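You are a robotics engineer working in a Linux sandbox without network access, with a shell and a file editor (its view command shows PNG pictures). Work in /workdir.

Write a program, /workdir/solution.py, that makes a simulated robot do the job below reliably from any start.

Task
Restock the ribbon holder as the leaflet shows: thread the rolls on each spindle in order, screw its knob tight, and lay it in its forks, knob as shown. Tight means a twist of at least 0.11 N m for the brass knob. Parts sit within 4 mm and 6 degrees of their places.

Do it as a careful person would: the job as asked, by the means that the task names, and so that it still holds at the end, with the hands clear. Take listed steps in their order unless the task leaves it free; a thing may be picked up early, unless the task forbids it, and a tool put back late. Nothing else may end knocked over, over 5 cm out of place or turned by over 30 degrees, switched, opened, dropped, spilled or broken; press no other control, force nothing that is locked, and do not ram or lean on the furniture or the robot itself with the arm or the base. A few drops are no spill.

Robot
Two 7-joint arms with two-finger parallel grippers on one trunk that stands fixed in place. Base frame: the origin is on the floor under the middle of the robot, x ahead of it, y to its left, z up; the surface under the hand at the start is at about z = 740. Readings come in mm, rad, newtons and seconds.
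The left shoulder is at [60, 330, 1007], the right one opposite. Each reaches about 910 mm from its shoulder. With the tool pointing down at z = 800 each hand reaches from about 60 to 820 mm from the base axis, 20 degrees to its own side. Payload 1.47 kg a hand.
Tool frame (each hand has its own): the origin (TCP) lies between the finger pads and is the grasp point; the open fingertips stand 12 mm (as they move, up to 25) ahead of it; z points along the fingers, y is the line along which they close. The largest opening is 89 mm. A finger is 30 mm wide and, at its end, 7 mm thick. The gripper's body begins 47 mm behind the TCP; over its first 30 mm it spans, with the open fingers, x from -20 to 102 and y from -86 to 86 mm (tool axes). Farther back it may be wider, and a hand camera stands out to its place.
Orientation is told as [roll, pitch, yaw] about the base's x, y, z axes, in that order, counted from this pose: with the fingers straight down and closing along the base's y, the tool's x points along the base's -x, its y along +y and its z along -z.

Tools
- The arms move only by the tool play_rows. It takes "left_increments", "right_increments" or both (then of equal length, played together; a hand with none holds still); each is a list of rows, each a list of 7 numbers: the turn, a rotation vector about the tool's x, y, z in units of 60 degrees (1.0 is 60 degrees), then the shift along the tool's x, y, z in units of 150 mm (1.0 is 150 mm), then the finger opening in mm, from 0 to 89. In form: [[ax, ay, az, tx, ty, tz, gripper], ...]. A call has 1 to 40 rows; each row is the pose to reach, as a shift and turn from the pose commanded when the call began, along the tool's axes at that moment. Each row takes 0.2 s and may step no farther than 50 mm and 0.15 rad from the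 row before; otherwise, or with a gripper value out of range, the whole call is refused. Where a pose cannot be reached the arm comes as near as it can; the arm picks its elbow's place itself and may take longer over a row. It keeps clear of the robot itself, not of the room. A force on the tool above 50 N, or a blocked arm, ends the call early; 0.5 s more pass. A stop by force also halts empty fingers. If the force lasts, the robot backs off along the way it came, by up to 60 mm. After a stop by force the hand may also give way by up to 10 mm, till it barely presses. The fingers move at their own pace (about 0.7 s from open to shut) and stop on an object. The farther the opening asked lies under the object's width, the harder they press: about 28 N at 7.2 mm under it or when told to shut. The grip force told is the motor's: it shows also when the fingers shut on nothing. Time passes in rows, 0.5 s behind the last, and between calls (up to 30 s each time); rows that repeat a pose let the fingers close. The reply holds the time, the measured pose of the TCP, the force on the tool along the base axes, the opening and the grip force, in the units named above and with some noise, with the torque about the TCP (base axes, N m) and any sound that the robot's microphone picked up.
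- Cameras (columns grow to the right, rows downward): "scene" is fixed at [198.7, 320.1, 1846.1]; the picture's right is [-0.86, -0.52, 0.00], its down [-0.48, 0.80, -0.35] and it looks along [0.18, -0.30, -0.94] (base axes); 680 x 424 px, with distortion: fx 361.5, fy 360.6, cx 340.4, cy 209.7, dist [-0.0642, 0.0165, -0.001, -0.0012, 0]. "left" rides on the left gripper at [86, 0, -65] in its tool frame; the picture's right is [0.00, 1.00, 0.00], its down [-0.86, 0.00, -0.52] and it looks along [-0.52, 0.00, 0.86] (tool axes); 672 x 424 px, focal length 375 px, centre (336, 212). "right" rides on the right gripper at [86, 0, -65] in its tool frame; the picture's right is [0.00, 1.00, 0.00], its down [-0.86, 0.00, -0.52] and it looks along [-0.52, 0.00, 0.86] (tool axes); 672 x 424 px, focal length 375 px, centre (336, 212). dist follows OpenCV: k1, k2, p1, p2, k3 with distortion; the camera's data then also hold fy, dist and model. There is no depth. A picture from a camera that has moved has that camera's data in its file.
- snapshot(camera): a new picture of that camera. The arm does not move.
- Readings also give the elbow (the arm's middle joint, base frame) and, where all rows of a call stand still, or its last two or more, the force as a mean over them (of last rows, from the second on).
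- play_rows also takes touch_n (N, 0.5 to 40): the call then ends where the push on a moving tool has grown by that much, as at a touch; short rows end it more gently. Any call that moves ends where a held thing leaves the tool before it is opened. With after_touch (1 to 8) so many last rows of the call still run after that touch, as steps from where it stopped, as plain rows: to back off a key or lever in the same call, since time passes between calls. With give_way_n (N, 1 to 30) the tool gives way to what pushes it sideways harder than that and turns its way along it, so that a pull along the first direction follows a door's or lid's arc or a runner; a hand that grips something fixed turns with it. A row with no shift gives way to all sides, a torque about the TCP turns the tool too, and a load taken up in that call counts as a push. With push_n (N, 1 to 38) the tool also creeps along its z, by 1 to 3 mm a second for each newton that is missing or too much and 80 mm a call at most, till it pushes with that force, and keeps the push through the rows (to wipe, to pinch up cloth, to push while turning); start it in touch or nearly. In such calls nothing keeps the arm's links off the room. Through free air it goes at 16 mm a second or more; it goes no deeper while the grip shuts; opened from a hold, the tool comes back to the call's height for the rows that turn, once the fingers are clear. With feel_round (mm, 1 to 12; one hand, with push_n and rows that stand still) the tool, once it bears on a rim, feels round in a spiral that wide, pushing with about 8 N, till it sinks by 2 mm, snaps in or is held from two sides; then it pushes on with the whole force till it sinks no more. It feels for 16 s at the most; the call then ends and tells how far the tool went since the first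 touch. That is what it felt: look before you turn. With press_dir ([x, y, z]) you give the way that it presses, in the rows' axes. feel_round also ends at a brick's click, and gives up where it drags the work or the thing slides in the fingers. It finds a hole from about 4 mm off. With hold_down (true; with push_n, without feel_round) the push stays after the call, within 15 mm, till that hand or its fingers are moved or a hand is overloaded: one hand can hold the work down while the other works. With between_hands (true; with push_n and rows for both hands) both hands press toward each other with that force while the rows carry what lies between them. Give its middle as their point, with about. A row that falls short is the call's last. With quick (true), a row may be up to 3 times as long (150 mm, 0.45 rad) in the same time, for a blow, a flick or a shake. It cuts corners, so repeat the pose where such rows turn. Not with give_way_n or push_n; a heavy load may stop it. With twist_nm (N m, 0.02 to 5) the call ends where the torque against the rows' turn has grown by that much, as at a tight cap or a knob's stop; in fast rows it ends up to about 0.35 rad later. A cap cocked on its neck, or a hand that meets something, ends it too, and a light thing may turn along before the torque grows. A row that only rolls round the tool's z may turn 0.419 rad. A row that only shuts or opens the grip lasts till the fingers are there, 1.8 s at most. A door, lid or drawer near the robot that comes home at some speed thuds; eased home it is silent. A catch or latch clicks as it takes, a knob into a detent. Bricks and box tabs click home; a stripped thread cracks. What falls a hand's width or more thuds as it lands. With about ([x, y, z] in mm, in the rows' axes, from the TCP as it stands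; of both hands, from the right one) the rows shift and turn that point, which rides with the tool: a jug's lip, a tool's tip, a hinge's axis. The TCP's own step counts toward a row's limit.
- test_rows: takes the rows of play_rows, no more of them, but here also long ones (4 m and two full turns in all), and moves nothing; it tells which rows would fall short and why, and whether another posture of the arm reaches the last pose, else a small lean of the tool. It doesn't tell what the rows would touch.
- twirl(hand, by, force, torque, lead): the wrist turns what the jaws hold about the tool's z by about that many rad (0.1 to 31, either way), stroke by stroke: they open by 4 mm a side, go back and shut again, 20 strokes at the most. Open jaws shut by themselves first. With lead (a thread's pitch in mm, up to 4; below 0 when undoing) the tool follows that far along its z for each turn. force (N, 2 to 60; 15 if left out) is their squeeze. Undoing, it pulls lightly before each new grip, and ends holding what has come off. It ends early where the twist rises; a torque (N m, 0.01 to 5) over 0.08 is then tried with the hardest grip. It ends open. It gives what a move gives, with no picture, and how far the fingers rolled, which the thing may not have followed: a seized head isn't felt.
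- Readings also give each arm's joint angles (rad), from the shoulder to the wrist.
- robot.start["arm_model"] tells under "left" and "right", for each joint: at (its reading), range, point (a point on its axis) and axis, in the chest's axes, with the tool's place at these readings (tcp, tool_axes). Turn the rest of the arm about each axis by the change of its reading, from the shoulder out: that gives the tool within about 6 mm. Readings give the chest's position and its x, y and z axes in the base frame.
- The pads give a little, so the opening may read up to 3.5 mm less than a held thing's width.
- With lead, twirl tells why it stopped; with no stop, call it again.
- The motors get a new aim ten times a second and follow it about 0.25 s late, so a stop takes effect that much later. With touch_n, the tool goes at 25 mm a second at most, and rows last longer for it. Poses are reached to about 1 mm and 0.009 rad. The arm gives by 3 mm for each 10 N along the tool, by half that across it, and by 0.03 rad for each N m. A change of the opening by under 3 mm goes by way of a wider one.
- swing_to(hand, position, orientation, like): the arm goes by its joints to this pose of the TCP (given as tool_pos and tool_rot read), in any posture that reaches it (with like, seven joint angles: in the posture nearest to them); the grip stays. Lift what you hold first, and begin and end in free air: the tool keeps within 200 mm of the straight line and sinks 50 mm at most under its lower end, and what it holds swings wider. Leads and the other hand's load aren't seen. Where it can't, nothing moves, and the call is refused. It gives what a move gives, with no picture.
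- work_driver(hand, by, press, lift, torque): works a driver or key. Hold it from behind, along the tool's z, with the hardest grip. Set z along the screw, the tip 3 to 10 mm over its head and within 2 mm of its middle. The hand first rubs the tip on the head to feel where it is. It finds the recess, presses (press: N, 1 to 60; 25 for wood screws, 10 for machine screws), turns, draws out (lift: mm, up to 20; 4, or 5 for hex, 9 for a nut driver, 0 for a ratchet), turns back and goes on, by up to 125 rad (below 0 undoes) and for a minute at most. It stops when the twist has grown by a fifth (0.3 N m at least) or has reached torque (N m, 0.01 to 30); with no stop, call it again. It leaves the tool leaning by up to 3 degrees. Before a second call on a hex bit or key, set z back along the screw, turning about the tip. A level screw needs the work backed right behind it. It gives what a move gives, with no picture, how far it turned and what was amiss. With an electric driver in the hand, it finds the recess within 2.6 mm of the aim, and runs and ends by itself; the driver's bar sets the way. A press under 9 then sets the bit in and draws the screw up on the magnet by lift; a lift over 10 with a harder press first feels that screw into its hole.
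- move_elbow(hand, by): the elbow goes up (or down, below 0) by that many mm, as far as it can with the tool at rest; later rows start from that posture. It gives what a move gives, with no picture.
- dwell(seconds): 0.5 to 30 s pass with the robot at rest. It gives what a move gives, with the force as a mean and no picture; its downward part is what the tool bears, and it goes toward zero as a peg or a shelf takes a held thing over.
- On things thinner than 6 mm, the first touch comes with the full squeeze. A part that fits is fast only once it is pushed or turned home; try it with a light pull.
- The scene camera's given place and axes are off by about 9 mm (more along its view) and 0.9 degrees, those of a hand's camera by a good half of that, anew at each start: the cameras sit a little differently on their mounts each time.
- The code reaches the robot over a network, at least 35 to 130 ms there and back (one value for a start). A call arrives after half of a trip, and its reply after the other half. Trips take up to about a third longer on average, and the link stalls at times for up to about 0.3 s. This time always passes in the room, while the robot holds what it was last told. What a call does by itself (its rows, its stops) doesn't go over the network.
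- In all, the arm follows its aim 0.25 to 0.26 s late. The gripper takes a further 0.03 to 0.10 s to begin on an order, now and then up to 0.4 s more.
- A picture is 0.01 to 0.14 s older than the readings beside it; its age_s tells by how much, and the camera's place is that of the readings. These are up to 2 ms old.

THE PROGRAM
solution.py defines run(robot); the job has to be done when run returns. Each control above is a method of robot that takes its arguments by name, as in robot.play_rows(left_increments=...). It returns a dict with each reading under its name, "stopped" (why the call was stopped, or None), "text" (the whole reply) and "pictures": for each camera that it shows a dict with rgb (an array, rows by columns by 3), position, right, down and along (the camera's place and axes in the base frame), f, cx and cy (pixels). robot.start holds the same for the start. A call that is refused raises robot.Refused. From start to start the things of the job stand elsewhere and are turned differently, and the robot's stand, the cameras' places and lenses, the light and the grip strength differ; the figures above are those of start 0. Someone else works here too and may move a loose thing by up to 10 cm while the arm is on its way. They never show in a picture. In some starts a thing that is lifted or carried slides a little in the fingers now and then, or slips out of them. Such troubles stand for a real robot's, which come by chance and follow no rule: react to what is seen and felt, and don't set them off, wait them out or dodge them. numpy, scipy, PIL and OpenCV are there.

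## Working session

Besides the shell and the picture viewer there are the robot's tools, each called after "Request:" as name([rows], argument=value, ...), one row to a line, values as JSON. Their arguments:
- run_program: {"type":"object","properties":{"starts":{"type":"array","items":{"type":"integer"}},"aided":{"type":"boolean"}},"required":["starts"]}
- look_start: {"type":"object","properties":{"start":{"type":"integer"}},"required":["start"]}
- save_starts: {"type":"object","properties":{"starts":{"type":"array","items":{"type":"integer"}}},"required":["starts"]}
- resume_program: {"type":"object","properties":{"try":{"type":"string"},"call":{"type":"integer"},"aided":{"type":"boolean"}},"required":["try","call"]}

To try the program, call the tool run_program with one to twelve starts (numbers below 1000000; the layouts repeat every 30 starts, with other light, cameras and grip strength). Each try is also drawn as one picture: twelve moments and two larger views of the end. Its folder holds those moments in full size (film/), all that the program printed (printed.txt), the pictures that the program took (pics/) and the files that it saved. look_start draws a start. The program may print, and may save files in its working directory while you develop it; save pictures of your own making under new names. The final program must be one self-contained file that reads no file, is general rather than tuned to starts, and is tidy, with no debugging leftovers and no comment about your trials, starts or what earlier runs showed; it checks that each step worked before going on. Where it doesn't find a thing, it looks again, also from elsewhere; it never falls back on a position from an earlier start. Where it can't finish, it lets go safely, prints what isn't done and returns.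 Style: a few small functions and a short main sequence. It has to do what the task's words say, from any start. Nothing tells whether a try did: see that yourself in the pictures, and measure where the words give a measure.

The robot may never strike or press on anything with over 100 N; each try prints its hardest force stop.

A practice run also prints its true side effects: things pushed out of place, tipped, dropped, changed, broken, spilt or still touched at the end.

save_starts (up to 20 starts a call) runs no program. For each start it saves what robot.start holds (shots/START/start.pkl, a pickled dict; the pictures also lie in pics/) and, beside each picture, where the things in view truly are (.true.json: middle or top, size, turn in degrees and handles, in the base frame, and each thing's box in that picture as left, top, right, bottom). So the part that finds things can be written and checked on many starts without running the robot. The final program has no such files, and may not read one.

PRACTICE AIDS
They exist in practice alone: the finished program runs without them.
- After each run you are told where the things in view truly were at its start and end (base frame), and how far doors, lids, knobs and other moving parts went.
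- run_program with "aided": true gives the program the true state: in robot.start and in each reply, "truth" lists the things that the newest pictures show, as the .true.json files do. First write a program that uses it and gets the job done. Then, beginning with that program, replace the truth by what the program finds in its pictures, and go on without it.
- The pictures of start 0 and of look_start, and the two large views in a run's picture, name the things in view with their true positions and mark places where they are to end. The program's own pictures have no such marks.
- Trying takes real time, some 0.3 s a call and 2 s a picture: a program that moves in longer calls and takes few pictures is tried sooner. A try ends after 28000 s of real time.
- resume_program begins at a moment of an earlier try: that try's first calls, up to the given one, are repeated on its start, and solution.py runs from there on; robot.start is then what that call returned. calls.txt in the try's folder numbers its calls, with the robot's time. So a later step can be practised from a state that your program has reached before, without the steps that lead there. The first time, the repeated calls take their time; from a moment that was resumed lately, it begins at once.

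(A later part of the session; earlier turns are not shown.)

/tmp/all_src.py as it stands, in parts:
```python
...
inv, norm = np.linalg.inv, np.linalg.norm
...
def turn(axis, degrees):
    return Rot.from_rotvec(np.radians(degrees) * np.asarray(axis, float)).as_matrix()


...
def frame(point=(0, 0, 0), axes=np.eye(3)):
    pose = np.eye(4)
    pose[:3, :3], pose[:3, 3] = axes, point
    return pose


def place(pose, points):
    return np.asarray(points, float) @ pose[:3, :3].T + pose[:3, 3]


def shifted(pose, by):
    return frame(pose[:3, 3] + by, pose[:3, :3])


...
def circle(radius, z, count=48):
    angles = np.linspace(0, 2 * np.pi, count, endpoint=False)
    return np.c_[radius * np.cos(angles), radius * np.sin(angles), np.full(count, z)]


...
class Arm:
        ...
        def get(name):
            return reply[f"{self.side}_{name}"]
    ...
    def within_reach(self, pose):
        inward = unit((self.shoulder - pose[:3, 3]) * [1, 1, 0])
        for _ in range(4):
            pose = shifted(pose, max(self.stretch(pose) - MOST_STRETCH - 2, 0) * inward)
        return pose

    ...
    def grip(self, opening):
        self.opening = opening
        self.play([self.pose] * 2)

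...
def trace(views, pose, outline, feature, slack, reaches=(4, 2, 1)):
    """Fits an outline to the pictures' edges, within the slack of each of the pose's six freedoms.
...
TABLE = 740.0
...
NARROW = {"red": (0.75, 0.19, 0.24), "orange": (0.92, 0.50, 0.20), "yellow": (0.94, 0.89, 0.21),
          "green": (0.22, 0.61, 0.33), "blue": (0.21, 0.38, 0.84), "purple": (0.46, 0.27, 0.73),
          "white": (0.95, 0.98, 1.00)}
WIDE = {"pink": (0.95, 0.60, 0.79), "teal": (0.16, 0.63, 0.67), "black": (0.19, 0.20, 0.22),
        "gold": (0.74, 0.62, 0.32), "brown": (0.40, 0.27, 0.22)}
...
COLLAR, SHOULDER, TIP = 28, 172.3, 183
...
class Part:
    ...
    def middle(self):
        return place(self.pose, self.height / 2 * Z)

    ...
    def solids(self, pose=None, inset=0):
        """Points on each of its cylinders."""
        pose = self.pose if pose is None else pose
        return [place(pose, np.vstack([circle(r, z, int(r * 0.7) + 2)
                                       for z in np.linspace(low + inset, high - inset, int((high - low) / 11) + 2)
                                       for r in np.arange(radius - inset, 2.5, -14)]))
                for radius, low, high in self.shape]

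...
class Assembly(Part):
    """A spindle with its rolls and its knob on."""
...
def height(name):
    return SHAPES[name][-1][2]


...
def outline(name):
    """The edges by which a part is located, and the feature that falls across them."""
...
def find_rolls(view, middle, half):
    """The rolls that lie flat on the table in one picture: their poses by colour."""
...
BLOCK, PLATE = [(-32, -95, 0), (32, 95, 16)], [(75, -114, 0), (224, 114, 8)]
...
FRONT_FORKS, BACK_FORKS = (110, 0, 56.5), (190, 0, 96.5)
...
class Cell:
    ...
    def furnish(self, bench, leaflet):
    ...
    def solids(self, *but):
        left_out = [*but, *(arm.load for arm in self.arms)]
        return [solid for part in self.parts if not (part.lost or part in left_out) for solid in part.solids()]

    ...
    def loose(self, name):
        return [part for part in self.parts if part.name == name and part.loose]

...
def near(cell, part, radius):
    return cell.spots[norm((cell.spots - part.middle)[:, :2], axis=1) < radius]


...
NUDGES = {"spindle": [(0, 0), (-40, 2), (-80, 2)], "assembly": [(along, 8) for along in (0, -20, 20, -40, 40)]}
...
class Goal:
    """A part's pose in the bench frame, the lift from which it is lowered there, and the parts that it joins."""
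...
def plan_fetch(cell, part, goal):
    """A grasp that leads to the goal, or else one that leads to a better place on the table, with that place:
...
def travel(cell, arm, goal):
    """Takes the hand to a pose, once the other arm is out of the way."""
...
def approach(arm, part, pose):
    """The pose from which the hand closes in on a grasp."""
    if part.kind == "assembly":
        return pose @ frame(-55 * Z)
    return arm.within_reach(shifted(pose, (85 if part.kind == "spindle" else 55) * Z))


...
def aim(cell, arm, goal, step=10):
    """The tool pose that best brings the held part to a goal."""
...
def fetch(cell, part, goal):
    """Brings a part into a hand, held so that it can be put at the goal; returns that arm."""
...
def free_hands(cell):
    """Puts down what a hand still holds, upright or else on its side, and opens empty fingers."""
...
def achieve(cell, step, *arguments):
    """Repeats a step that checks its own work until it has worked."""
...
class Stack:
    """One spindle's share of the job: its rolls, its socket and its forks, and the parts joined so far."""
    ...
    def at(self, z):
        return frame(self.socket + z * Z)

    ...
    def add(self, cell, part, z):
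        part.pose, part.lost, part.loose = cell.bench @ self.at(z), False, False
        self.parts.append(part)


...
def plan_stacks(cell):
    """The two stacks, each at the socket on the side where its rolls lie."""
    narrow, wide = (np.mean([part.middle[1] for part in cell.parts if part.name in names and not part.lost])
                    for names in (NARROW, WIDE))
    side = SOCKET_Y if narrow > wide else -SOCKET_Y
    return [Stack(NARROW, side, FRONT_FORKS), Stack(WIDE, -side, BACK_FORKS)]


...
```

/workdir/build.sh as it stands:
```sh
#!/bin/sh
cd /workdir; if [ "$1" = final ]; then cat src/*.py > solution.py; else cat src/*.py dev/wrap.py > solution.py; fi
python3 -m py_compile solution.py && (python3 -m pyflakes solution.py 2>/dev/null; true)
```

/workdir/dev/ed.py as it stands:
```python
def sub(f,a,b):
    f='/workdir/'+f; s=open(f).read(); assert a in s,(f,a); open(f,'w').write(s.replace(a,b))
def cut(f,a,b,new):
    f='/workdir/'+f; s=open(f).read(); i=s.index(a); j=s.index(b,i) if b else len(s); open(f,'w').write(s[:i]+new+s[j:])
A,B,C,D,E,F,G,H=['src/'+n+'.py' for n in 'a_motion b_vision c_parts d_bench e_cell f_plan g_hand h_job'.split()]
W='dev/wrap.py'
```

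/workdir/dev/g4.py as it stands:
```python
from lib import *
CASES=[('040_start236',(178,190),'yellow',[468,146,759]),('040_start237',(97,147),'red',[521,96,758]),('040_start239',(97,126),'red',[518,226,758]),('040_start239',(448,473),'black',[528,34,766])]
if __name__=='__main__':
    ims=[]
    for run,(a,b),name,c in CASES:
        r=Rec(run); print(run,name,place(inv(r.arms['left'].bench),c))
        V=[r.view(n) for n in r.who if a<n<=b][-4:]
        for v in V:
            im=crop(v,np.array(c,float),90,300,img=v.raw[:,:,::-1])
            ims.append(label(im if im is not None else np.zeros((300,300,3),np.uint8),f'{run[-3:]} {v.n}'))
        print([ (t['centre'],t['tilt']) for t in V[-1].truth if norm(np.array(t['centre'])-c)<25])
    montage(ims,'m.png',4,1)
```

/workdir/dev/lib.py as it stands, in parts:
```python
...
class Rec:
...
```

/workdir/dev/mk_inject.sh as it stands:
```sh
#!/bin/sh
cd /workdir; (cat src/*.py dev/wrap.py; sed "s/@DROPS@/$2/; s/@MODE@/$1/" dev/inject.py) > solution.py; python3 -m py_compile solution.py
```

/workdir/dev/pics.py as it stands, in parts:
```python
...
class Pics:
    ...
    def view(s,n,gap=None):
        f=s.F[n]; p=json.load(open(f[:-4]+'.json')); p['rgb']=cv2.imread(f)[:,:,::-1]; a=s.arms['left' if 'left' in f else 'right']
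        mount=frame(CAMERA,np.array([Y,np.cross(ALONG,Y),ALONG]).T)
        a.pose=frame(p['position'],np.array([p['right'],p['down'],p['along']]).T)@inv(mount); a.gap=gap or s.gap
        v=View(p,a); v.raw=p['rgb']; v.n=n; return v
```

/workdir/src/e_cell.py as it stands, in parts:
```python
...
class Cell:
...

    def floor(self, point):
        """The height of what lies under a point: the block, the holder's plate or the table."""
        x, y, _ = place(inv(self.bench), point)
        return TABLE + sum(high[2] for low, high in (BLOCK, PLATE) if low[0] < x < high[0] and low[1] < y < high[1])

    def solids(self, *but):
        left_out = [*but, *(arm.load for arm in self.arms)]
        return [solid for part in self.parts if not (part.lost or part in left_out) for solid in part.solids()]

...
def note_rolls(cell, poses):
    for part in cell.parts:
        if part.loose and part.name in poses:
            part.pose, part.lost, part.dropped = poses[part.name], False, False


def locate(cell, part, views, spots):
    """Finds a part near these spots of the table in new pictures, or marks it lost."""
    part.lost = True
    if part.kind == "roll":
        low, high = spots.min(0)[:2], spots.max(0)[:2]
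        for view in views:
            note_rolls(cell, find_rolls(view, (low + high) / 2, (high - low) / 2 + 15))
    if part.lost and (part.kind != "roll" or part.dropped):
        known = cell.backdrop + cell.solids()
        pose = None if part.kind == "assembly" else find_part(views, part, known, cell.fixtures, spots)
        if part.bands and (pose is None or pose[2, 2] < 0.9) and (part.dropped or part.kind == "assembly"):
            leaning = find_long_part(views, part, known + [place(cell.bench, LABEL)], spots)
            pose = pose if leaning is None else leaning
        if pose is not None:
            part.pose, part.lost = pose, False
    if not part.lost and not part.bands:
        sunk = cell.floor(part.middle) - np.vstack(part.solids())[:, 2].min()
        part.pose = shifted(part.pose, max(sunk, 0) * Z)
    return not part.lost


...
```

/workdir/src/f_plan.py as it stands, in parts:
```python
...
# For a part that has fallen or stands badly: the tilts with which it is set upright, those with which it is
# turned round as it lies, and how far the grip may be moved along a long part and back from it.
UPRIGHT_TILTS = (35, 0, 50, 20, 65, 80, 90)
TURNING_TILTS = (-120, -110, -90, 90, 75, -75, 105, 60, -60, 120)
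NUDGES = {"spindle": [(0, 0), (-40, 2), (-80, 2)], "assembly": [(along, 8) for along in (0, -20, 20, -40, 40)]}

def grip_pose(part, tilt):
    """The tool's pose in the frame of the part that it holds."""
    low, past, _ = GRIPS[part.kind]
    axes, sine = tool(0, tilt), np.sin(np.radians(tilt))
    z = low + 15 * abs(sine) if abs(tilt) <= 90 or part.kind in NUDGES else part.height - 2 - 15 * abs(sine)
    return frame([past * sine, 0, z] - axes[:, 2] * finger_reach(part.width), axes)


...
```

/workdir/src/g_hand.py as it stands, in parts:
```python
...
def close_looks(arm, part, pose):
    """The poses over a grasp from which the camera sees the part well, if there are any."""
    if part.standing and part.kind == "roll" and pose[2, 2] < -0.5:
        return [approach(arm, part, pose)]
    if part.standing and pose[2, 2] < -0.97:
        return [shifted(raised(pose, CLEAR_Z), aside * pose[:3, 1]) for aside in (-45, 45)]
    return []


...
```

View /workdir/dev/m.png

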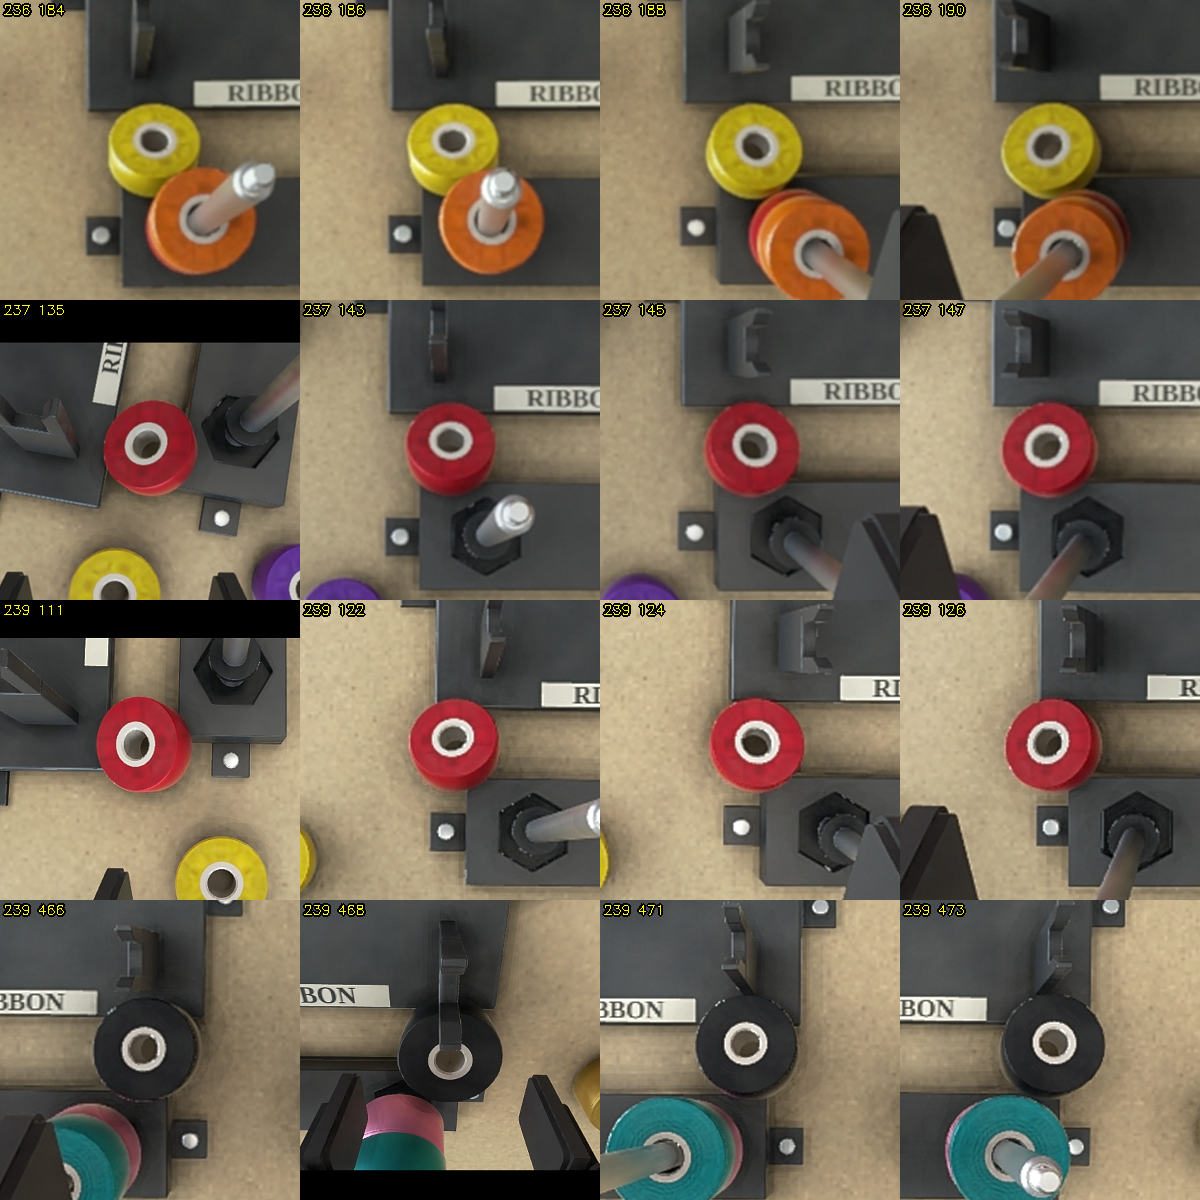

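```bash
cd /workdir/dev; grep -n "floor(" ../src/*.py; cat > e.py <<'EOF'
from ed import *
cut(E,'    def floor(self, point):','    def solids(self, *but):','''    def depth(self, points):
        """How far the deepest of these points lies under the top of the block, the holder's plate or the table."""
        local = place(inv(self.bench), points)[:, :2]
        floor = sum(high[2] * np.all((local > low[:2]) & (local < high[:2]), 1) for low, high in (BLOCK, PLATE))
        return np.max(TABLE + floor - points[:, 2])

''')
sub(E,'''        sunk = cell.floor(part.middle) - np.vstack(part.solids())[:, 2].min()
        part.pose = shifted(part.pose, max(sunk, 0) * Z)
''','''        part.pose = bedded(cell, part)
''')
sub(E,'''def locate(cell, part, views, spots):
''','''def bedded(cell, part):
    """A small part's pose on what lies under it; a roll that rides on an edge leans until it is lowest."""
    if part.kind != "roll" or not part.standing:
        foot = np.array([[*part.middle[:2], np.vstack(part.solids())[:, 2].min()]])
        return shifted(part.pose, max(cell.depth(foot), 0) * Z)
    face, top = np.vstack([circle(radius, 0) for radius in np.arange(part.width / 2 - 1, 6, -3)]), part.height * Z
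    poses = [part.pose @ frame(top, turn(axis, lean)) @ frame(-top)
             for lean in range(0, 26, 2) for axis in circle(1, 0, 16)]
    pose = min(poses, key=lambda pose: place(pose, top / 2)[2] + cell.depth(place(pose, face)))
    return shifted(pose, max(cell.depth(place(pose, face)), 0) * Z)


def locate(cell, part, views, spots):
''')
sub(F,'or part.kind in NUDGES else','or part.bands else')
sub(F,'''# turned round as it lies, and how far the grip may be moved along a long part and back from it.''','''# turned round as it lies, and how far the grip may be moved along it and back from it.''')
sub(F,'''for along in (0, -20, 20, -40, 40)]}''','''for along in (0, -20, 20, -40, 40)],
          "roll": [(0, 0), (4, 0), (1, 7)]}''')
EOF
python3 e.py; cat > g5.py <<'EOF'
from g4 import *
import time
from multiprocessing import Pool
def setup(cell,ny,n1,n2=0):
    cell.parts=[]
    for y,names in (ny,list(NARROW)[:n1]),(-ny,list(WIDE)[:n2]):
        s=Stack([],y,FRONT_FORKS); 
        for nm in ['spindle']+names:
            p=Part(nm); s.add(cell,p,s.top if s.parts else 0); cell.parts.append(p)
def one(k):
    (run,(a,b),name,c),st=CASES[k],[(2,0),(0,0),(0,0),(6,2)][k]
    r=Rec(run); cell=r.cell; B=r.arms['left'].bench; cell.furnish(B,shifted(B,380*X)); setup(cell,55,*st)
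    p=Part(name); p.dropped=True; p.pose=frame(c); cell.parts.append(p); out=[]
    ns=[n for n,w in r.who.items() if a<n<=b+7 and 'seek' in w]
    for i in range(0,min(len(ns),6),3):
        V=[r.view(n) for n in ns[i:i+3]]; t=time.time(); locate(cell,p,V,near(cell,p,250))
        plan=plan_fetch(cell,p,Goal(frame([0,55 if name in NARROW else -55,87]),110,cell.parts[:-1]))
        out.append(f"{run} {name} err {p.middle-c} axis {np.round(p.pose[:3,2],2).tolist()} "+('none' if not plan else f"{plan[0].side} grip {plan[1][:3,3]} tilt {np.degrees(np.arccos(-plan[1][2,2])):.0f} z {np.round(plan[2][:3,2],2).tolist()} y {np.round(plan[2][:3,1],2).tolist()} stop {plan[3] is not None}")+f' {time.time()-t:.1f}s')
    return '\n'.join(out)
if __name__=='__main__': print(*Pool(2).map(one,range(4)),sep='\n')
EOF
timeout 200 python3 g5.py
```

```text
../src/e_cell.py:32:    def floor(self, point):
../src/e_cell.py:132:        sunk = cell.floor(part.middle) - np.vstack(part.solids())[:, 2].min()
040_start236 yellow err [ 5.4  1.4 -2. ] axis [-0.31, 0.0, 0.95] right grip [-4.4 -0.  29.6] tilt 25 z [-0.12, -0.0, -0.99] y [0.0, 1.0, -0.0] stop False 0.4s
040_start236 yellow err [ 5.2  1.3 -2. ] axis [-0.31, 0.0, 0.95] right grip [-4.4 -0.  29.6] tilt 25 z [-0.12, -0.0, -0.99] y [0.0, 1.0, -0.0] stop False 0.3s
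040_start237 red err [200.3 140.6  -8.2] axis [0.0, 0.0, 1.0] left grip [-5.9 -0.  29.9] tilt 35 z [0.57, 0.0, -0.82] y [0.0, -1.0, 0.0] stop False 0.3s
040_start237 red err [ 5.1  2.3 -3.5] axis [-0.17, 0.0, 0.98] right grip [-4.4 -0.  29.6] tilt 25 z [-0.25, 0.07, -0.96] y [0.17, 0.98, 0.03] stop False 0.3s
040_start239 red err [ 7.5  2.2 -3.6] axis [-0.17, 0.0, 0.98] left grip [-9.7 -0.  24.7] tilt 70 z [0.06, -0.94, -0.34] y [-0.98, 0.0, -0.17] stop False 0.3s
040_start239 red err [ 6.4  1.2 -3.9] axis [-0.17, 0.0, 0.98] left grip [-9.7 -0.  24.7] tilt 70 z [-0.1, -0.93, -0.37] y [-0.97, 0.17, -0.17] stop False 0.3s
040_start239 black err [ 6.1  3.  -6.4] axis [-0.21, 0.0, 0.98] left grip [-3.9 -0.  28.6] tilt 25 z [-0.2, -0.14, -0.97] y [-0.33, 0.94, -0.07] stop False 0.4s
040_start239 black err [ 3.8  3.6 -6.6] axis [-0.21, 0.0, 0.98] right grip [-3.9 -0.  28.6] tilt 25 z [-0.22, -0.0, -0.97] y [0.0, 1.0, -0.0] stop False 0.4s
```

```bash
cd /workdir/dev; cat > g6.py <<'EOF'
from g4 import *
from pics import Pics
def show(V,name,c,B):
    P=[find_rolls(v,np.array(c[:2]),(50,50)).get(name) for v in V]; P=[p for p in P if p is not None]
    if not P: return print('  none')
    h=height(name)*Z
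    Q,s=trace(V,P[-1],*outline(name),(9,9,9,0,0,0),(4,3,2,1.5,1)); T,s2=trace(V,Q,*outline(name),(9,9,9,.3,.3,0),(2,1.5,1,1))
    print('  ',[v.n for v in V],'top1',place(inv(B)@P[-1],h),'topN',place(inv(B)@Q,h),'%.2f'%s,'tilted: err',place(T,h/2)-c,np.round(T[:3,2],2).tolist(),'%.2f'%s2)
for run,(a,b),name,c in CASES:
    r=Rec(run); B=r.arms['left'].bench; print(run,name,place(inv(B),c))
    ns=[n for n,w in r.who.items() if a<n<=b+7 and 'seek' in w]
    for i in range(0,len(ns),3): show([r.view(n) for n in ns[i:i+3]],name,c,B)
    if name=='black': show([r.view(468)],name,c,B); show([r.view(471),r.view(473)],name,c,B)
r=Pics('038_start148',68)
for ns in (149,151,153),(155,),(163,165,167),(171,): show([r.view(n) for n in ns],'yellow',[530,131,755],r.cell.bench)
EOF
timeout 250 python3 g6.py
```

```text
040_start236 yellow [47.8 77.4 19. ]
   [186, 188, 190] top1 [50.2 78.8 19.6] topN [51.5 76.  29.3] 0.74 tilted: err [ 0.9 -1.9  1.5] [0.27, 0.03, 0.96] 0.83
   [192, 194, 196] top1 [50.  78.7 19.6] topN [51.5 76.  29.9] 0.68 tilted: err [ 0.8 -1.8  1.7] [0.28, 0.04, 0.96] 0.80
040_start237 red [50.7 76.2 18. ]
  none
   [129, 131, 133] top1 [54.1 78.5 19.6] topN [55.1 76.1 28.7] 0.86 tilted: err [1.7 0.1 0.5] [0.25, -0.02, 0.97] 0.98
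   [143, 145, 147] top1 [53.5 78.3 19.6] topN [54.7 76.2 28. ] 0.89 tilted: err [ 1.7 -0.3  1. ] [0.24, 0.03, 0.97] 0.99
040_start239 red [ 47.3 105.2  18. ]
   [105, 107, 109] top1 [ 53.1 107.3  19.6] topN [ 53.3 104.5  29.2] 0.74 tilted: err [ 3.2 -2.1  0.8] [0.27, 0.13, 0.95] 1.00
   [122, 124, 126] top1 [ 52.  106.3  19.6] topN [ 53.4 104.5  28.9] 0.84 tilted: err [ 3.4 -2.2  0.6] [0.25, 0.13, 0.96] 0.98
   [128, 130, 132] top1 [ 52.1 106.2  19.6] topN [ 53.3 104.4  28.6] 0.83 tilted: err [ 3.4 -2.2  0.8] [0.25, 0.13, 0.96] 0.99
040_start239 black [ 57.  -86.9  26. ]
   [456, 458, 460] top1 [ 60.2 -83.9  27.8] topN [ 59.6 -86.   39.9] 1.00 tilted: err [1.5 0.7 0.1] [0.08, 0.01, 1.0] 1.00
   [462, 464, 466] top1 [ 57.9 -83.3  27.8] topN [ 59.5 -86.2  40.3] 0.99 tilted: err [1.3 0.6 0.5] [0.09, 0.01, 1.0] 0.98
   [475, 477, 479] top1 [ 57.9 -83.   27.8] topN [ 59.6 -85.9  39.8] 0.98 tilted: err [1.5 1.  0. ] [0.08, -0.01, 1.0] 0.98
  none
   [471, 473] top1 [ 61.2 -88.7  27.8] topN [ 59.5 -86.2  40. ] 1.00 tilted: err [1.3 0.7 0.3] [0.09, 0.0, 1.0] 1.00
   [149, 151, 153] top1 [ 59.6 113.6  19.6] topN [ 59.5 111.7  24.1] 0.94 tilted: err [ 1.4 -0.1 -0.5] [-0.19, -0.06, 0.98] 0.99
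   [155] top1 [ 59.3 111.6  19.6] topN [ 59.1 111.9  23.8] 0.98 tilted: err [-2.  -1.5  0. ] [0.12, 0.11, 0.99] 0.99
   [163, 165, 167] top1 [ 57.9 112.9  19.6] topN [ 58.5 111.7  24.7] 0.95 tilted: err [ 0.  -0.7 -0.1] [-0.15, -0.0, 0.99] 0.98
   [171] top1 [ 58.8 111.5  19.6] topN [ 58.6 111.7  23.6] 0.98 tilted: err [ 0.  -0.8 -0.8] [-0.15, 0.02, 0.99] 0.98
```

```bash
cd /workdir; cp old/src_038/e_cell.py src/e_cell.py; cd dev; cat > e.py <<'EOF'
from ed import *
sub(E,'''            note_rolls(cell, find_rolls(view, (low + high) / 2, (high - low) / 2 + 15))
''','''            note_rolls(cell, find_rolls(view, (low + high) / 2, (high - low) / 2 + 15))
        if not part.lost and len(views) > 1:
            measure_lean(cell, part, views)
''')
sub(E,'''def locate(cell, part, views, spots):
''','''def measure_lean(cell, roll, views):
    """Finds the height and the lean of a roll that may ride on the block or the holder's plate."""
    if any(cell.floor(point) > TABLE for point in place(roll.pose, circle(roll.width / 2 + 5, 0))):
        level = trace(views, roll.pose, *outline(roll.name), (9, 9, 9, 0, 0, 0), (4, 3, 2, 1.5, 1))[0]
        pose, share = trace(views, level, *outline(roll.name), (9, 9, 9, 0.5, 0.5, 0), (2, 1.5, 1, 1, 1))
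        if share > 0.6:
            roll.pose = pose


def locate(cell, part, views, spots):
''')
sub(G,'''    if part.standing and part.kind == "roll" and pose[2, 2] < -0.5:
        return [approach(arm, part, pose)]
''','''    if part.kind == "roll":
        return [approach(arm, part, pose)] if part.pose[2, 2] > 0.998 and pose[2, 2] < -0.5 else []
''')
EOF
python3 e.py; timeout 200 python3 g5.py; cat > g7.py <<'EOF'
from g5 import *
r=Rec('040_start236'); cell=r.cell
def mc(k):
    g=np.random.default_rng(k); B=frame([g.choice([420,470,520,570,620]),g.choice([20,70,120]),740]); cell.furnish(B,shifted(B,380*X))
    for a in cell.arms: a.bench=B
    wide=k%2; name='brown' if wide else 'white'; p=Part(name); R=p.width/2; sy=-55 if wide else 55
    n=int(g.integers(0,5 if wide else 7)); setup(cell,55,0 if wide else n,n if wide else 0)
    if wide:
        cell.parts=cell.parts[1:]; own=list(cell.parts); s=Stack(NARROW,55,FRONT_FORKS); cell.parts.append(Assembly([Part(x) for x in NARROW],B@s.in_forks.pose))
    else: own=cell.parts[:-1]
    for _ in range(100):
        x,y=g.uniform(38,66),np.sign(sy)*g.uniform(10,115)
        lean,z=((21,R*.36) if x+R*.93<73 else (10,12) if x-R<32 else (-11,R*.19))
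        p.pose=B@frame([x,y,z],turn(Y,lean)); p.lost=False
        if norm(np.vstack(p.solids())[:,None]-np.vstack(cell.solids()),axis=-1).min()>5: break
    cell.parts.append(p)
    plan=plan_fetch(cell,p,Goal(frame([0,sy,max(87,33+n*p.height)]),197-max(87,33+n*p.height),own))
    return (wide,int(abs(y)),int(x),lean,n,int(B[0,3]),'NONE' if not plan else 'stop' if plan[3] else 'direct')
if __name__=='__main__':
    O=sorted(Pool(2).map(mc,range(60),1)); print([o[:-1] for o in O if o[-1]=='NONE']); print([sum(o[-1]==k and o[0]==w for o in O) for w in (0,1) for k in ('direct','stop','NONE')])
EOF
time timeout 280 python3 g7.py
```

```text
040_start236 yellow err [ 0.9 -1.9  1.5] axis [0.27, 0.03, 0.96] left grip [ 0.   0.  33.3] tilt 0 z [-0.27, -0.03, -0.96] y [0.33, -0.94, -0.06] stop True 9.1s
040_start236 yellow err [ 0.8 -1.9  1.7] axis [0.28, 0.05, 0.96] left grip [ 0.   0.  33.3] tilt 0 z [-0.28, -0.05, -0.96] y [0.33, -0.94, -0.05] stop True 9.6s
040_start237 red err [200.3 140.6  -8.2] axis [0.0, 0.0, 1.0] left grip [-5.9 -0.  29.9] tilt 35 z [0.57, 0.0, -0.82] y [0.0, -1.0, 0.0] stop False 0.3s
040_start237 red err [1.7 0.1 0.5] axis [0.25, -0.02, 0.97] left grip [ 0.   0.  33.3] tilt 0 z [-0.25, 0.02, -0.97] y [-0.17, -0.99, 0.02] stop True 9.2s
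040_start239 red err [ 3.2 -2.1  0.8] axis [0.27, 0.13, 0.95] left grip [-5.9 -0.  29.9] tilt 35 z [0.14, -0.55, -0.82] y [-0.73, -0.62, 0.29] stop False 0.4s
040_start239 red err [ 3.4 -2.2  0.6] axis [0.25, 0.13, 0.96] left grip [-5.9 -0.  29.9] tilt 35 z [0.16, -0.55, -0.82] y [-0.73, -0.62, 0.28] stop False 0.4s
040_start239 black err [1.5 0.7 0.1] axis [0.08, 0.01, 1.0] left grip [ 0.   0.  28.2] tilt 0 z [-0.08, -0.01, -1.0] y [-0.34, -0.94, 0.04] stop True 10.9s
040_start239 black err [1.2 0.6 0.5] axis [0.1, 0.01, 1.0] left grip [ 0.   0.  28.2] tilt 0 z [-0.1, -0.01, -1.0] y [-0.34, -0.94, 0.04] stop True 11.5s
[(0, 10, 52, 10, 1, 620), (0, 17, 49, 10, 1, 620), (0, 19, 60, -11, 0, 620), (0, 28, 43, 21, 6, 570), (0, 43, 48, 21, 6, 620), (0, 52, 63, -11, 2, 470), (0, 86, 65, -11, 2, 470), (1, 12, 41, 21, 2, 620), (1, 14, 47, 10, 3, 620), (1, 26, 49, 10, 4, 420), (1, 26, 51, 10, 0, 620), (1, 36, 63, -11, 1, 620), (1, 89, 51, 10, 3, 620), (1, 93, 54, 10, 1, 620), (1, 95, 59, 10, 3, 620), (1, 96, 41, 21, 4, 570)]
[10, 13, 7, 6, 15, 9]
real	3m24.823s
user	6m35.979s
sys	0m0.250s
```

```bash
cd /workdir/dev; cat >> inject.py <<'EOF'
if '@MODE@' == 'gap':
    _rng = np.random.default_rng()
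    def _drop(cell, stack, roll):
        low = max(stack.top + 1, TIP - 100)
        goal = Goal(stack.at(low), TIP + 10 - low, stack.parts)
        arm = fetch(cell, roll, goal)
        off = [_rng.uniform(46, 62), np.sign(stack.socket[1]) * _rng.uniform(15, 60), goal.lift + 25]
        travel(cell, arm, arm.within_reach(shifted(aim(cell, arm, goal), off)))
        arm.load = None; roll.pose, roll.lost, roll.dropped = arm.pose @ arm.in_hand, True, True
        arm.grip(roll.width + 16)
    def restock(cell):
        achieve(cell, survey)
        stacks = plan_stacks(cell)
        for stack in stacks: achieve(cell, check_socket, stack)
        for knob in cell.loose("knob"):
            if any(norm(knob.pose[:3, 3] - place(cell.bench, stack.socket)) < 90 for stack in stacks):
                achieve(cell, set_aside, knob, cell.bench[:3, 3])
        for stack in stacks:
            if not stack.parts: achieve(cell, seat_spindle, stack)
        for stack in stacks:
            for name in stack.names[:4]:
                try: achieve(cell, _drop, stack, cell.loose(name)[0]); achieve(cell, thread_roll, stack, name); print('ok')
                except Unfinished as e: print('FAILED', name, e); free_hands(cell); break
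EOF
./mk_inject.sh gap ""
```

```text
(no output)
```

Request:
run_program(starts=[238,240,242], aided=true)

```text
start 238: the program ran to its end; ended at 870 s after 446 calls; force stops 0; side effects: none; picture: runs/041_start238/film.png
truly, at the start (base frame, mm): silver spindle middle [349.0, -50.0, 831.0], turned 173.0 degrees; narrow ribbon roll middle [530.0, 220.0, 750.0], turned 66.0 degrees; narrow ribbon roll middle [405.0, 172.0, 750.0], turned -177.0 degrees; narrow ribbon roll middle [717.0, 289.0, 750.0], turned -107.0 degrees; narrow ribbon roll middle [376.0, 52.0, 750.0], turned -172.0 degrees; narrow ribbon roll middle [536.0, 448.0, 750.0], turned 84.0 degrees; narrow ribbon roll middle [356.0, 441.0, 750.0], turned -91.0 degrees; narrow ribbon roll middle [438.0, 294.0, 750.0], turned -168.0 degrees; silver spindle middle [355.0, -150.0, 831.0], turned -96.0 degrees; wide ribbon roll middle [585.0, -290.0, 754.0], turned -59.0 degrees; wide ribbon roll middle [371.0, -284.0, 754.0], turned -91.0 degrees; wide ribbon roll middle [599.0, -159.0, 754.0], turned 15.0 degrees; wide ribbon roll middle [495.0, -156.0, 754.0], turned 17.0 degrees; wide ribbon roll middle [461.0, -305.0, 754.0], turned -38.0 degrees; brass knob middle [410.0, -71.0, 756.0], turned 40.0 degrees; brass knob middle [689.0, -191.0, 756.0], turned 37.0 degrees
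truly, at the end (base frame, mm): silver spindle middle [470.0, 75.0, 835.0], turned 151.0 degrees; narrow ribbon roll middle [470.0, 74.0, 782.0], turned -86.0 degrees; narrow ribbon roll middle [469.0, 74.0, 801.0], turned -136.0 degrees; narrow ribbon roll middle [471.0, 74.0, 821.0], turned -82.0 degrees; narrow ribbon roll middle [471.0, 74.0, 841.0], turned -122.0 degrees; narrow ribbon roll middle [536.0, 448.0, 750.0], turned 84.0 degrees; narrow ribbon roll middle [356.0, 441.0, 750.0], turned -91.0 degrees; narrow ribbon roll middle [438.0, 294.0, 750.0], turned -168.0 degrees; silver spindle middle [470.0, -36.0, 835.0], turned -90.0 degrees; wide ribbon roll middle [524.0, -29.0, 772.0], turned -68.0 degrees; wide ribbon roll middle [371.0, -284.0, 754.0], turned -91.0 degrees; wide ribbon roll middle [599.0, -159.0, 754.0], turned 15.0 degrees; wide ribbon roll middle [495.0, -156.0, 754.0], turned 17.0 degrees; wide ribbon roll middle [461.0, -305.0, 754.0], turned -38.0 degrees; brass knob middle [410.0, -381.0, 756.0], turned 60.0 degrees; brass knob middle [689.0, -191.0, 756.0], turned 37.0 degrees
[109 t239] _drop: the fingers met something over the red
[191 t400] ok
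[216 t454] thread_roll: there is no room round the orange
[234 t489] ok
[258 t527] thread_roll: there is no room round the yellow
[332 t628] ok
[381 t735] ok
[404 t778] thread_roll: no hand can get at the pink
[414 t799] thread_roll: no hand can get at the pink
[426 t827] thread_roll: no hand can get at the pink
[436 t849] thread_roll: no hand can get at the pink
[446 t870] thread_roll: no hand can get at the pink
[446 t870] FAILED pink thread_roll failed again and again
end 446 869.9

start 240: the program ran to its end; ended at 947 s after 497 calls; force stops 0; side effects: none; picture: runs/041_start240/film.png
truly, at the start (base frame, mm): silver spindle middle [421.0, 174.0, 831.0], turned -72.0 degrees; narrow ribbon roll middle [409.0, 483.0, 750.0], turned -150.0 degrees; narrow ribbon roll middle [562.0, 467.0, 750.0], turned 133.0 degrees; narrow ribbon roll middle [349.0, 281.0, 750.0], turned -5.0 degrees; narrow ribbon roll middle [654.0, 210.0, 750.0], turned 17.0 degrees; narrow ribbon roll middle [313.0, 397.0, 750.0], turned 120.0 degrees; narrow ribbon roll middle [513.0, 248.0, 750.0], turned 142.0 degrees; narrow ribbon roll middle [442.0, 337.0, 750.0], turned -155.0 degrees; silver spindle middle [317.0, 51.0, 831.0], turned -171.0 degrees; wide ribbon roll middle [437.0, -389.0, 754.0], turned -125.0 degrees; wide ribbon roll middle [376.0, -279.0, 754.0], turned 11.0 degrees; wide ribbon roll middle [654.0, -141.0, 754.0], turned -142.0 degrees; wide ribbon roll middle [673.0, -291.0, 754.0], turned -149.0 degrees; wide ribbon roll middle [386.0, -164.0, 754.0], turned 8.0 degrees; brass knob middle [463.0, -140.0, 756.0], turned 121.0 degrees; brass knob middle [499.0, -291.0, 756.0], turned 2.0 degrees
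truly, at the end (base frame, mm): silver spindle middle [420.0, 75.0, 835.0], turned -90.0 degrees; narrow ribbon roll middle [420.0, 76.0, 782.0], turned -126.0 degrees; narrow ribbon roll middle [420.0, 75.0, 801.0], turned 96.0 degrees; narrow ribbon roll middle [420.0, 75.0, 821.0], turned -132.0 degrees; narrow ribbon roll middle [420.0, 77.0, 841.0], turned -86.0 degrees; narrow ribbon roll middle [313.0, 397.0, 750.0], turned 120.0 degrees; narrow ribbon roll middle [513.0, 248.0, 750.0], turned 142.0 degrees; narrow ribbon roll middle [442.0, 337.0, 750.0], turned -155.0 degrees; silver spindle middle [420.0, -35.0, 835.0], turned 150.0 degrees; wide ribbon roll middle [418.0, -34.0, 786.0], turned 141.0 degrees; wide ribbon roll middle [420.0, -33.0, 814.0], turned 18.0 degrees; wide ribbon roll middle [419.0, -33.0, 841.0], turned -97.0 degrees; wide ribbon roll middle [419.0, -34.0, 869.0], turned -26.0 degrees; wide ribbon roll middle [386.0, -164.0, 754.0], turned 8.0 degrees; brass knob middle [462.0, -143.0, 756.0], turned 120.0 degrees; brass knob middle [499.0, -291.0, 756.0], turned 2.0 degrees
[84 t170] seat_spindle: the hex head did not sink into its socket
[158 t308] ok
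[203 t394] ok
[210 t410] _drop: the yellow slipped out of the fingers
[264 t522] ok
[304 t603] ok
[344 t689] ok
[383 t753] ok
[427 t825] ok
[436 t842] _drop: the gold slipped out of the fingers
[451 t865] _drop: the gold slipped out of the fingers
[497 t947] ok
end 497 946.9

start 242: the program ran to its end; ended at 1237 s after 620 calls; force stops 0; side effects: none; picture: runs/041_start242/film.png
truly, at the start (base frame, mm): silver spindle middle [679.0, 425.0, 831.0], turned 24.0 degrees; narrow ribbon roll middle [577.0, 355.0, 750.0], turned -41.0 degrees; narrow ribbon roll middle [693.0, 513.0, 750.0], turned 121.0 degrees; narrow ribbon roll middle [538.0, 487.0, 750.0], turned 6.0 degrees; narrow ribbon roll middle [433.0, 269.0, 750.0], turned -94.0 degrees; narrow ribbon roll middle [545.0, 585.0, 750.0], turned -58.0 degrees; narrow ribbon roll middle [448.0, 583.0, 750.0], turned -112.0 degrees; narrow ribbon roll middle [410.0, 356.0, 750.0], turned 70.0 degrees; silver spindle middle [420.0, 176.0, 831.0], turned 143.0 degrees; wide ribbon roll middle [485.0, -61.0, 754.0], turned 123.0 degrees; wide ribbon roll middle [570.0, -61.0, 754.0], turned -90.0 degrees; wide ribbon roll middle [677.0, -74.0, 754.0], turned 69.0 degrees; wide ribbon roll middle [547.0, -290.0, 754.0], turned 125.0 degrees; wide ribbon roll middle [441.0, -184.0, 754.0], turned 50.0 degrees; brass knob middle [676.0, 304.0, 756.0], turned 66.0 degrees; brass knob middle [401.0, -50.0, 756.0], turned 155.0 degrees
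truly, at the end (base frame, mm): silver spindle middle [520.0, 65.0, 835.0], turned 29.0 degrees; narrow ribbon roll middle [521.0, 174.0, 782.0], turned -69.0 degrees; narrow ribbon roll middle [521.0, 174.0, 801.0], turned -69.0 degrees; narrow ribbon roll middle [520.0, 174.0, 821.0], turned 71.0 degrees; narrow ribbon roll middle [520.0, 175.0, 841.0], turned -48.0 degrees; narrow ribbon roll middle [545.0, 585.0, 750.0], turned -58.0 degrees; narrow ribbon roll middle [448.0, 583.0, 750.0], turned -112.0 degrees; narrow ribbon roll middle [410.0, 356.0, 750.0], turned 70.0 degrees; silver spindle middle [520.0, 175.0, 835.0], turned 150.0 degrees; wide ribbon roll middle [520.0, 65.0, 786.0], turned 133.0 degrees; wide ribbon roll middle [520.0, 66.0, 814.0], turned -177.0 degrees; wide ribbon roll middle [521.0, 64.0, 841.0], turned -116.0 degrees; wide ribbon roll middle [521.0, 64.0, 869.0], turned 89.0 degrees; wide ribbon roll middle [441.0, -184.0, 754.0], turned 50.0 degrees; brass knob middle [676.0, 304.0, 756.0], turned 66.0 degrees; brass knob middle [401.0, -50.0, 756.0], turned 155.0 degrees
[163 t293] thread_roll: the red could not be picked up
[231 t378] thread_roll: the red could not be picked up
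[265 t432] ok
[309 t530] ok
[354 t634] ok
[403 t726] ok
[434 t794] thread_roll: the pink sits askew in the fingers
[451 t826] ok
[486 t897] thread_roll: the teal roll is not on the spindle
[491 t904] ok
[562 t1095] ok
[620 t1237] ok
end 620 1237.3
```

```bash
cd /workdir; ./build.sh final; for x in "242 108 250" "238 104 175" "238 198 222" "238 243 300" "238 390 415" "242 470 492"; do set -- $x; echo == $x; awk -v a="^$2 " -v b="^$3 " '$0~a{p=1} $0~b{p=0} p' runs/041_start$1/log.txt | grep "locate\|plan_fetch\|!!!\|grip<\|stopped\|shows" | sed 's/array//g; s/_play<//; s/ q \[.*ez [0-9]*//; s/polar.*stretch//' | cut -c1-120 | head -26; done
```

```text
== 242 108 250
    locate red False (([569.1, 235.8, 754.5]), ([-0. ,  0.1,  1. ]))
    locate red True (([569.4, 235.9, 754.2]), ([-0.1,  0.1,  1. ]))
    plan_fetch red left tilt 35  421 stopover None
116 t237 l grip<look_from<confirm<fetch<thread_roll 2 [488.5, 180.8, 985.1] F [0.1, -0.1, 0.6] gap 88.9 
    locate red False (([569.4, 235.9, 754.2]), ([-0.1,  0.1,  1. ]))
    locate red True (([569.1, 235.7, 754.4]), ([-0. ,  0.1,  1. ]))
    plan_fetch red left tilt 35  432 stopover None
127 t251 l grip<look_from<confirm<fetch<thread_roll 2 [490.9, 181.0, 985.1] F [-0.2, -0.8, 0.3] gap 88.7 
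    locate red False (([569.1, 235.7, 754.4]), ([-0. ,  0.1,  1. ]))
    locate red True (([569.1, 235.5, 754. ]), ([-0. ,  0.1,  1. ]))
    plan_fetch red left tilt 35  436 stopover None
138 t264 l grip<look_from<confirm<fetch<thread_roll 2 [489.6, 181.4, 984.3] F [0.3, 0.0, -0.6] gap 88.5 
    locate red False (([569.1, 235.5, 754. ]), ([-0. ,  0.1,  1. ]))
    locate red True (([569.2, 235.6, 754.2]), ([-0. ,  0.1,  1. ]))
    plan_fetch red left tilt 35  433 stopover None
149 t277 l grip<look_from<confirm<fetch<thread_roll 2 [489.6, 180.2, 984.2] F [-0.2, -0.8, -0.4] gap 89.0 
    locate red False (([569.2, 235.6, 754.2]), ([-0. ,  0.1,  1. ]))
    locate red True (([569.5, 235.8, 754.4]), ([-0.1,  0.1,  1. ]))
    plan_fetch red left tilt 35  420 stopover None
160 t290 l grip<look_from<confirm<fetch<thread_roll 2 [489.9, 181.9, 986.0] F [0.3, -0.2, 0.1] gap 88.7 
    locate red False (([569.5, 235.8, 754.4]), ([-0.1,  0.1,  1. ]))
!!! thread_roll: the red could not be picked up
    locate red True (([569. , 235.5, 754.1]), ([-0. ,  0.1,  1. ]))
    plan_fetch red left tilt 35  435 stopover None
171 t304 l grip<look_from<confirm<fetch<thread_roll 2 [489.1, 180.6, 985.6] F [0.1, -0.6, 0.0] gap 88.7 
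    locate red False (([569. , 235.5, 754.1]), ([-0. ,  0.1,  1. ]))
== 238 104 175
    plan_fetch red left tilt 35  348 stopover None
    locate red True (([528.9, 219.9, 749.8]), ([0., 0., 1.]))
108 t238 l move<reach_for<take<fetch<_drop 7 [528.5, 224.6, 784.1] F [0.1, 0.3, 1.3] gap 67.6 stopped in row 6 (left han
!!! _drop: the fingers met something over the red
111 t246 l grip<look_from<look_at<seek<fetch<_drop 2 [419.6, 223.1, 1021.7] F [-0.3, 1.0, 0.3] gap 88.4 
    locate red True (([477.5, 221.3, 749.8]), ([0., 0., 1.]))
    plan_fetch red left tilt 35  345 stopover None
    locate red True (([478.1, 220.1, 749.8]), ([0., 0., 1.]))
121 t263 l grip<take<fetch<_drop 2 [477.8, 224.7, 770.5] F [0.1, 0.8, 1.4] gap 51.7 
124 t268 l grip<_drop 2 [530.1, 113.7, 992.9] F [0.2, -0.5, -0.3] gap 67.4  heard: thud
126 t275 l grip<look_from<look_at<look_round<thread_roll 2 [398.7, 24.9, 1015.2] F [0.0, -1.2, 0.8] gap 88.7 
    shows red spindle False
    shows red spindle False
    locate red True (([526.3, 109.7, 755.2]), ([-0.1,  0.1,  1. ]))
    plan_fetch red left tilt 0  409 stopover [-105.   -70.6]
137 t295 l grip<look_from<confirm<fetch<thread_roll 2 [445.7, 53.4, 984.3] F [0.2, -0.3, 0.1] gap 88.9 
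    locate red False (([526.3, 109.7, 755.2]), ([-0.1,  0.1,  1. ]))
    locate red False (([526.3, 109.7, 755.2]), ([-0.1,  0.1,  1. ]))
163 t342 r grip<look_from<look_at<tour<seek<fetch<thread_roll 2 [363.5, -25.6, 1039.1] F [-0.1, -0.1, -0.3] gap 89.1 
    locate red True (([529.1, 109.4, 755.9]), ([-0.2, -0. ,  1. ]))
    plan_fetch red right tilt 25  600 stopover None
== 238 198 222
200 t416 r grip<_drop 2 [519.3, 93.4, 989.2] F [0.4, -0.7, 1.1] gap 67.8  heard: thud
    shows orange red False
    shows orange red False
    locate orange True (([527.1,  98.1, 755.7]), ([-0. ,  0.1,  1. ]))
    plan_fetch orange left tilt 0  432 stopover [-105.   -70.6]
213 t452 l grip<look_from<confirm<fetch<thread_roll 2 [446.8, 45.2, 986.0] F [-0.2, 0.3, 0.4] gap 88.7 
    locate orange True (([529.1,  96.9, 758. ]), ([-0.2,  0.2,  1. ]))
!!! thread_roll: there is no room round the orange
    plan_fetch orange left tilt 25  457 stopover None
218 t458 l grip<look_from<confirm<fetch<thread_roll 2 [449.2, 40.1, 985.6] F [-0.3, 0.2, -0.3] gap 88.8 
    locate orange True (([527.8,  97.9, 755.8]), ([-0.2,  0.1,  1. ]))
== 238 243 300
244 t513 l grip<look_from<look_at<look_round<thread_roll 2 [399.4, 23.0, 1018.2] F [-0.5, 0.6, -0.7] gap 88.5 
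    shows yellow orange False
    shows yellow orange False
    locate yellow True (([525.6, 123.9, 754.5]), ([-0.1, -0. ,  1. ]))
    plan_fetch yellow left tilt 55  378 stopover None
255 t525 l grip<look_from<confirm<fetch<thread_roll 2 [447.4, 69.5, 985.2] F [0.7, 0.1, 0.1] gap 88.6 
    locate yellow True (([527.7, 121.8, 758.4]), ([-0.3,  0.1,  0.9]))
!!! thread_roll: there is no room round the yellow
    plan_fetch yellow left tilt 25  443 stopover None
260 t532 l grip<look_from<confirm<fetch<thread_roll 2 [447.9, 66.1, 986.2] F [0.0, 0.7, 0.3] gap 88.6 
    locate yellow False (([527.7, 121.8, 758.4]), ([-0.3,  0.1,  0.9]))
    locate yellow True (([526. , 122.5, 757.5]), ([-0.1,  0.1,  1. ]))
    plan_fetch yellow left tilt 45  382 stopover None
271 t544 l grip<look_from<confirm<fetch<thread_roll 2 [448.5, 66.5, 987.4] F [0.5, 0.7, -0.7] gap 88.7 
    locate yellow False (([526. , 122.5, 757.5]), ([-0.1,  0.1,  1. ]))
    locate yellow True (([525.8, 122.5, 757.9]), ([-0.1,  0.1,  1. ]))
    plan_fetch yellow left tilt 35  375 stopover None
282 t557 l grip<look_from<confirm<fetch<thread_roll 2 [446.2, 68.7, 983.1] F [-0.4, -0.2, 0.9] gap 88.7 
    locate yellow False (([525.8, 122.5, 757.9]), ([-0.1,  0.1,  1. ]))
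    locate yellow True (([525.6, 122.5, 756.9]), ([-0.1,  0.1,  1. ]))
    plan_fetch yellow left tilt 45  380 stopover None
293 t570 l grip<look_from<confirm<fetch<thread_roll 2 [446.4, 67.9, 984.8] F [0.5, 0.6, 0.4] gap 88.8 
    locate yellow False (([525.6, 122.5, 756.9]), ([-0.1,  0.1,  1. ]))
== 238 390 415
390 t760 r grip<take<fetch<_drop 2 [581.1, -286.5, 769.6] F [-0.5, 0.2, 0.1] gap 57.4 
393 t766 r grip<_drop 2 [512.5, -65.0, 991.5] F [0.5, 1.2, -0.5] gap 73.6  heard: thud
395 t769 r grip<look_from<look_at<look_round<thread_roll 2 [401.1, -85.2, 1017.2] F [-0.5, 0.2, -0.3] gap 88.5 
    shows pink spindle False
    shows pink spindle False
    locate pink True (([523.6, -28.8, 769. ]), ([0.8, 0.6, 0. ]))
    plan_fetch none
!!! thread_roll: no hand can get at the pink
    shows pink spindle False
    shows pink spindle False
    locate pink True (([522.7, -29.8, 769. ]), ([0.9, 0.5, 0. ]))
    plan_fetch none
!!! thread_roll: no hand can get at the pink
== 242 470 492
    locate teal True (([504.4, -54.1, 769. ]), ([ 0.7, -0.7,  0. ]))
    plan_fetch teal left tilt 85  540 stopover None
472 t869 l grip<look_from<confirm<fetch<thread_roll 2 [424.9, -108.4, 985.0] F [-0.3, 0.0, 0.2] gap 88.6 
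    locate teal True (([504.3, -55.2, 769. ]), ([ 0.7, -0.7,  0. ]))
478 t879 l grip<take<fetch<thread_roll 2 [507.3, -60.2, 779.2] F [0.7, -0.2, 0.1] gap 57.6 
484 t895 l grip<release<thread_roll 2 [511.1, 58.6, 847.4] F [0.5, -0.2, -0.9] gap 71.6 
    shows teal pink False
!!! thread_roll: the teal roll is not on the spindle
488 t902 l grip<look_from<look_at<look_round<thread_roll 2 [451.0, 13.5, 1018.3] F [0.4, 0.1, 0.7] gap 88.2 
    shows teal pink True
!!! ok
    plan_fetch black left tilt 35  570 stopover None
```

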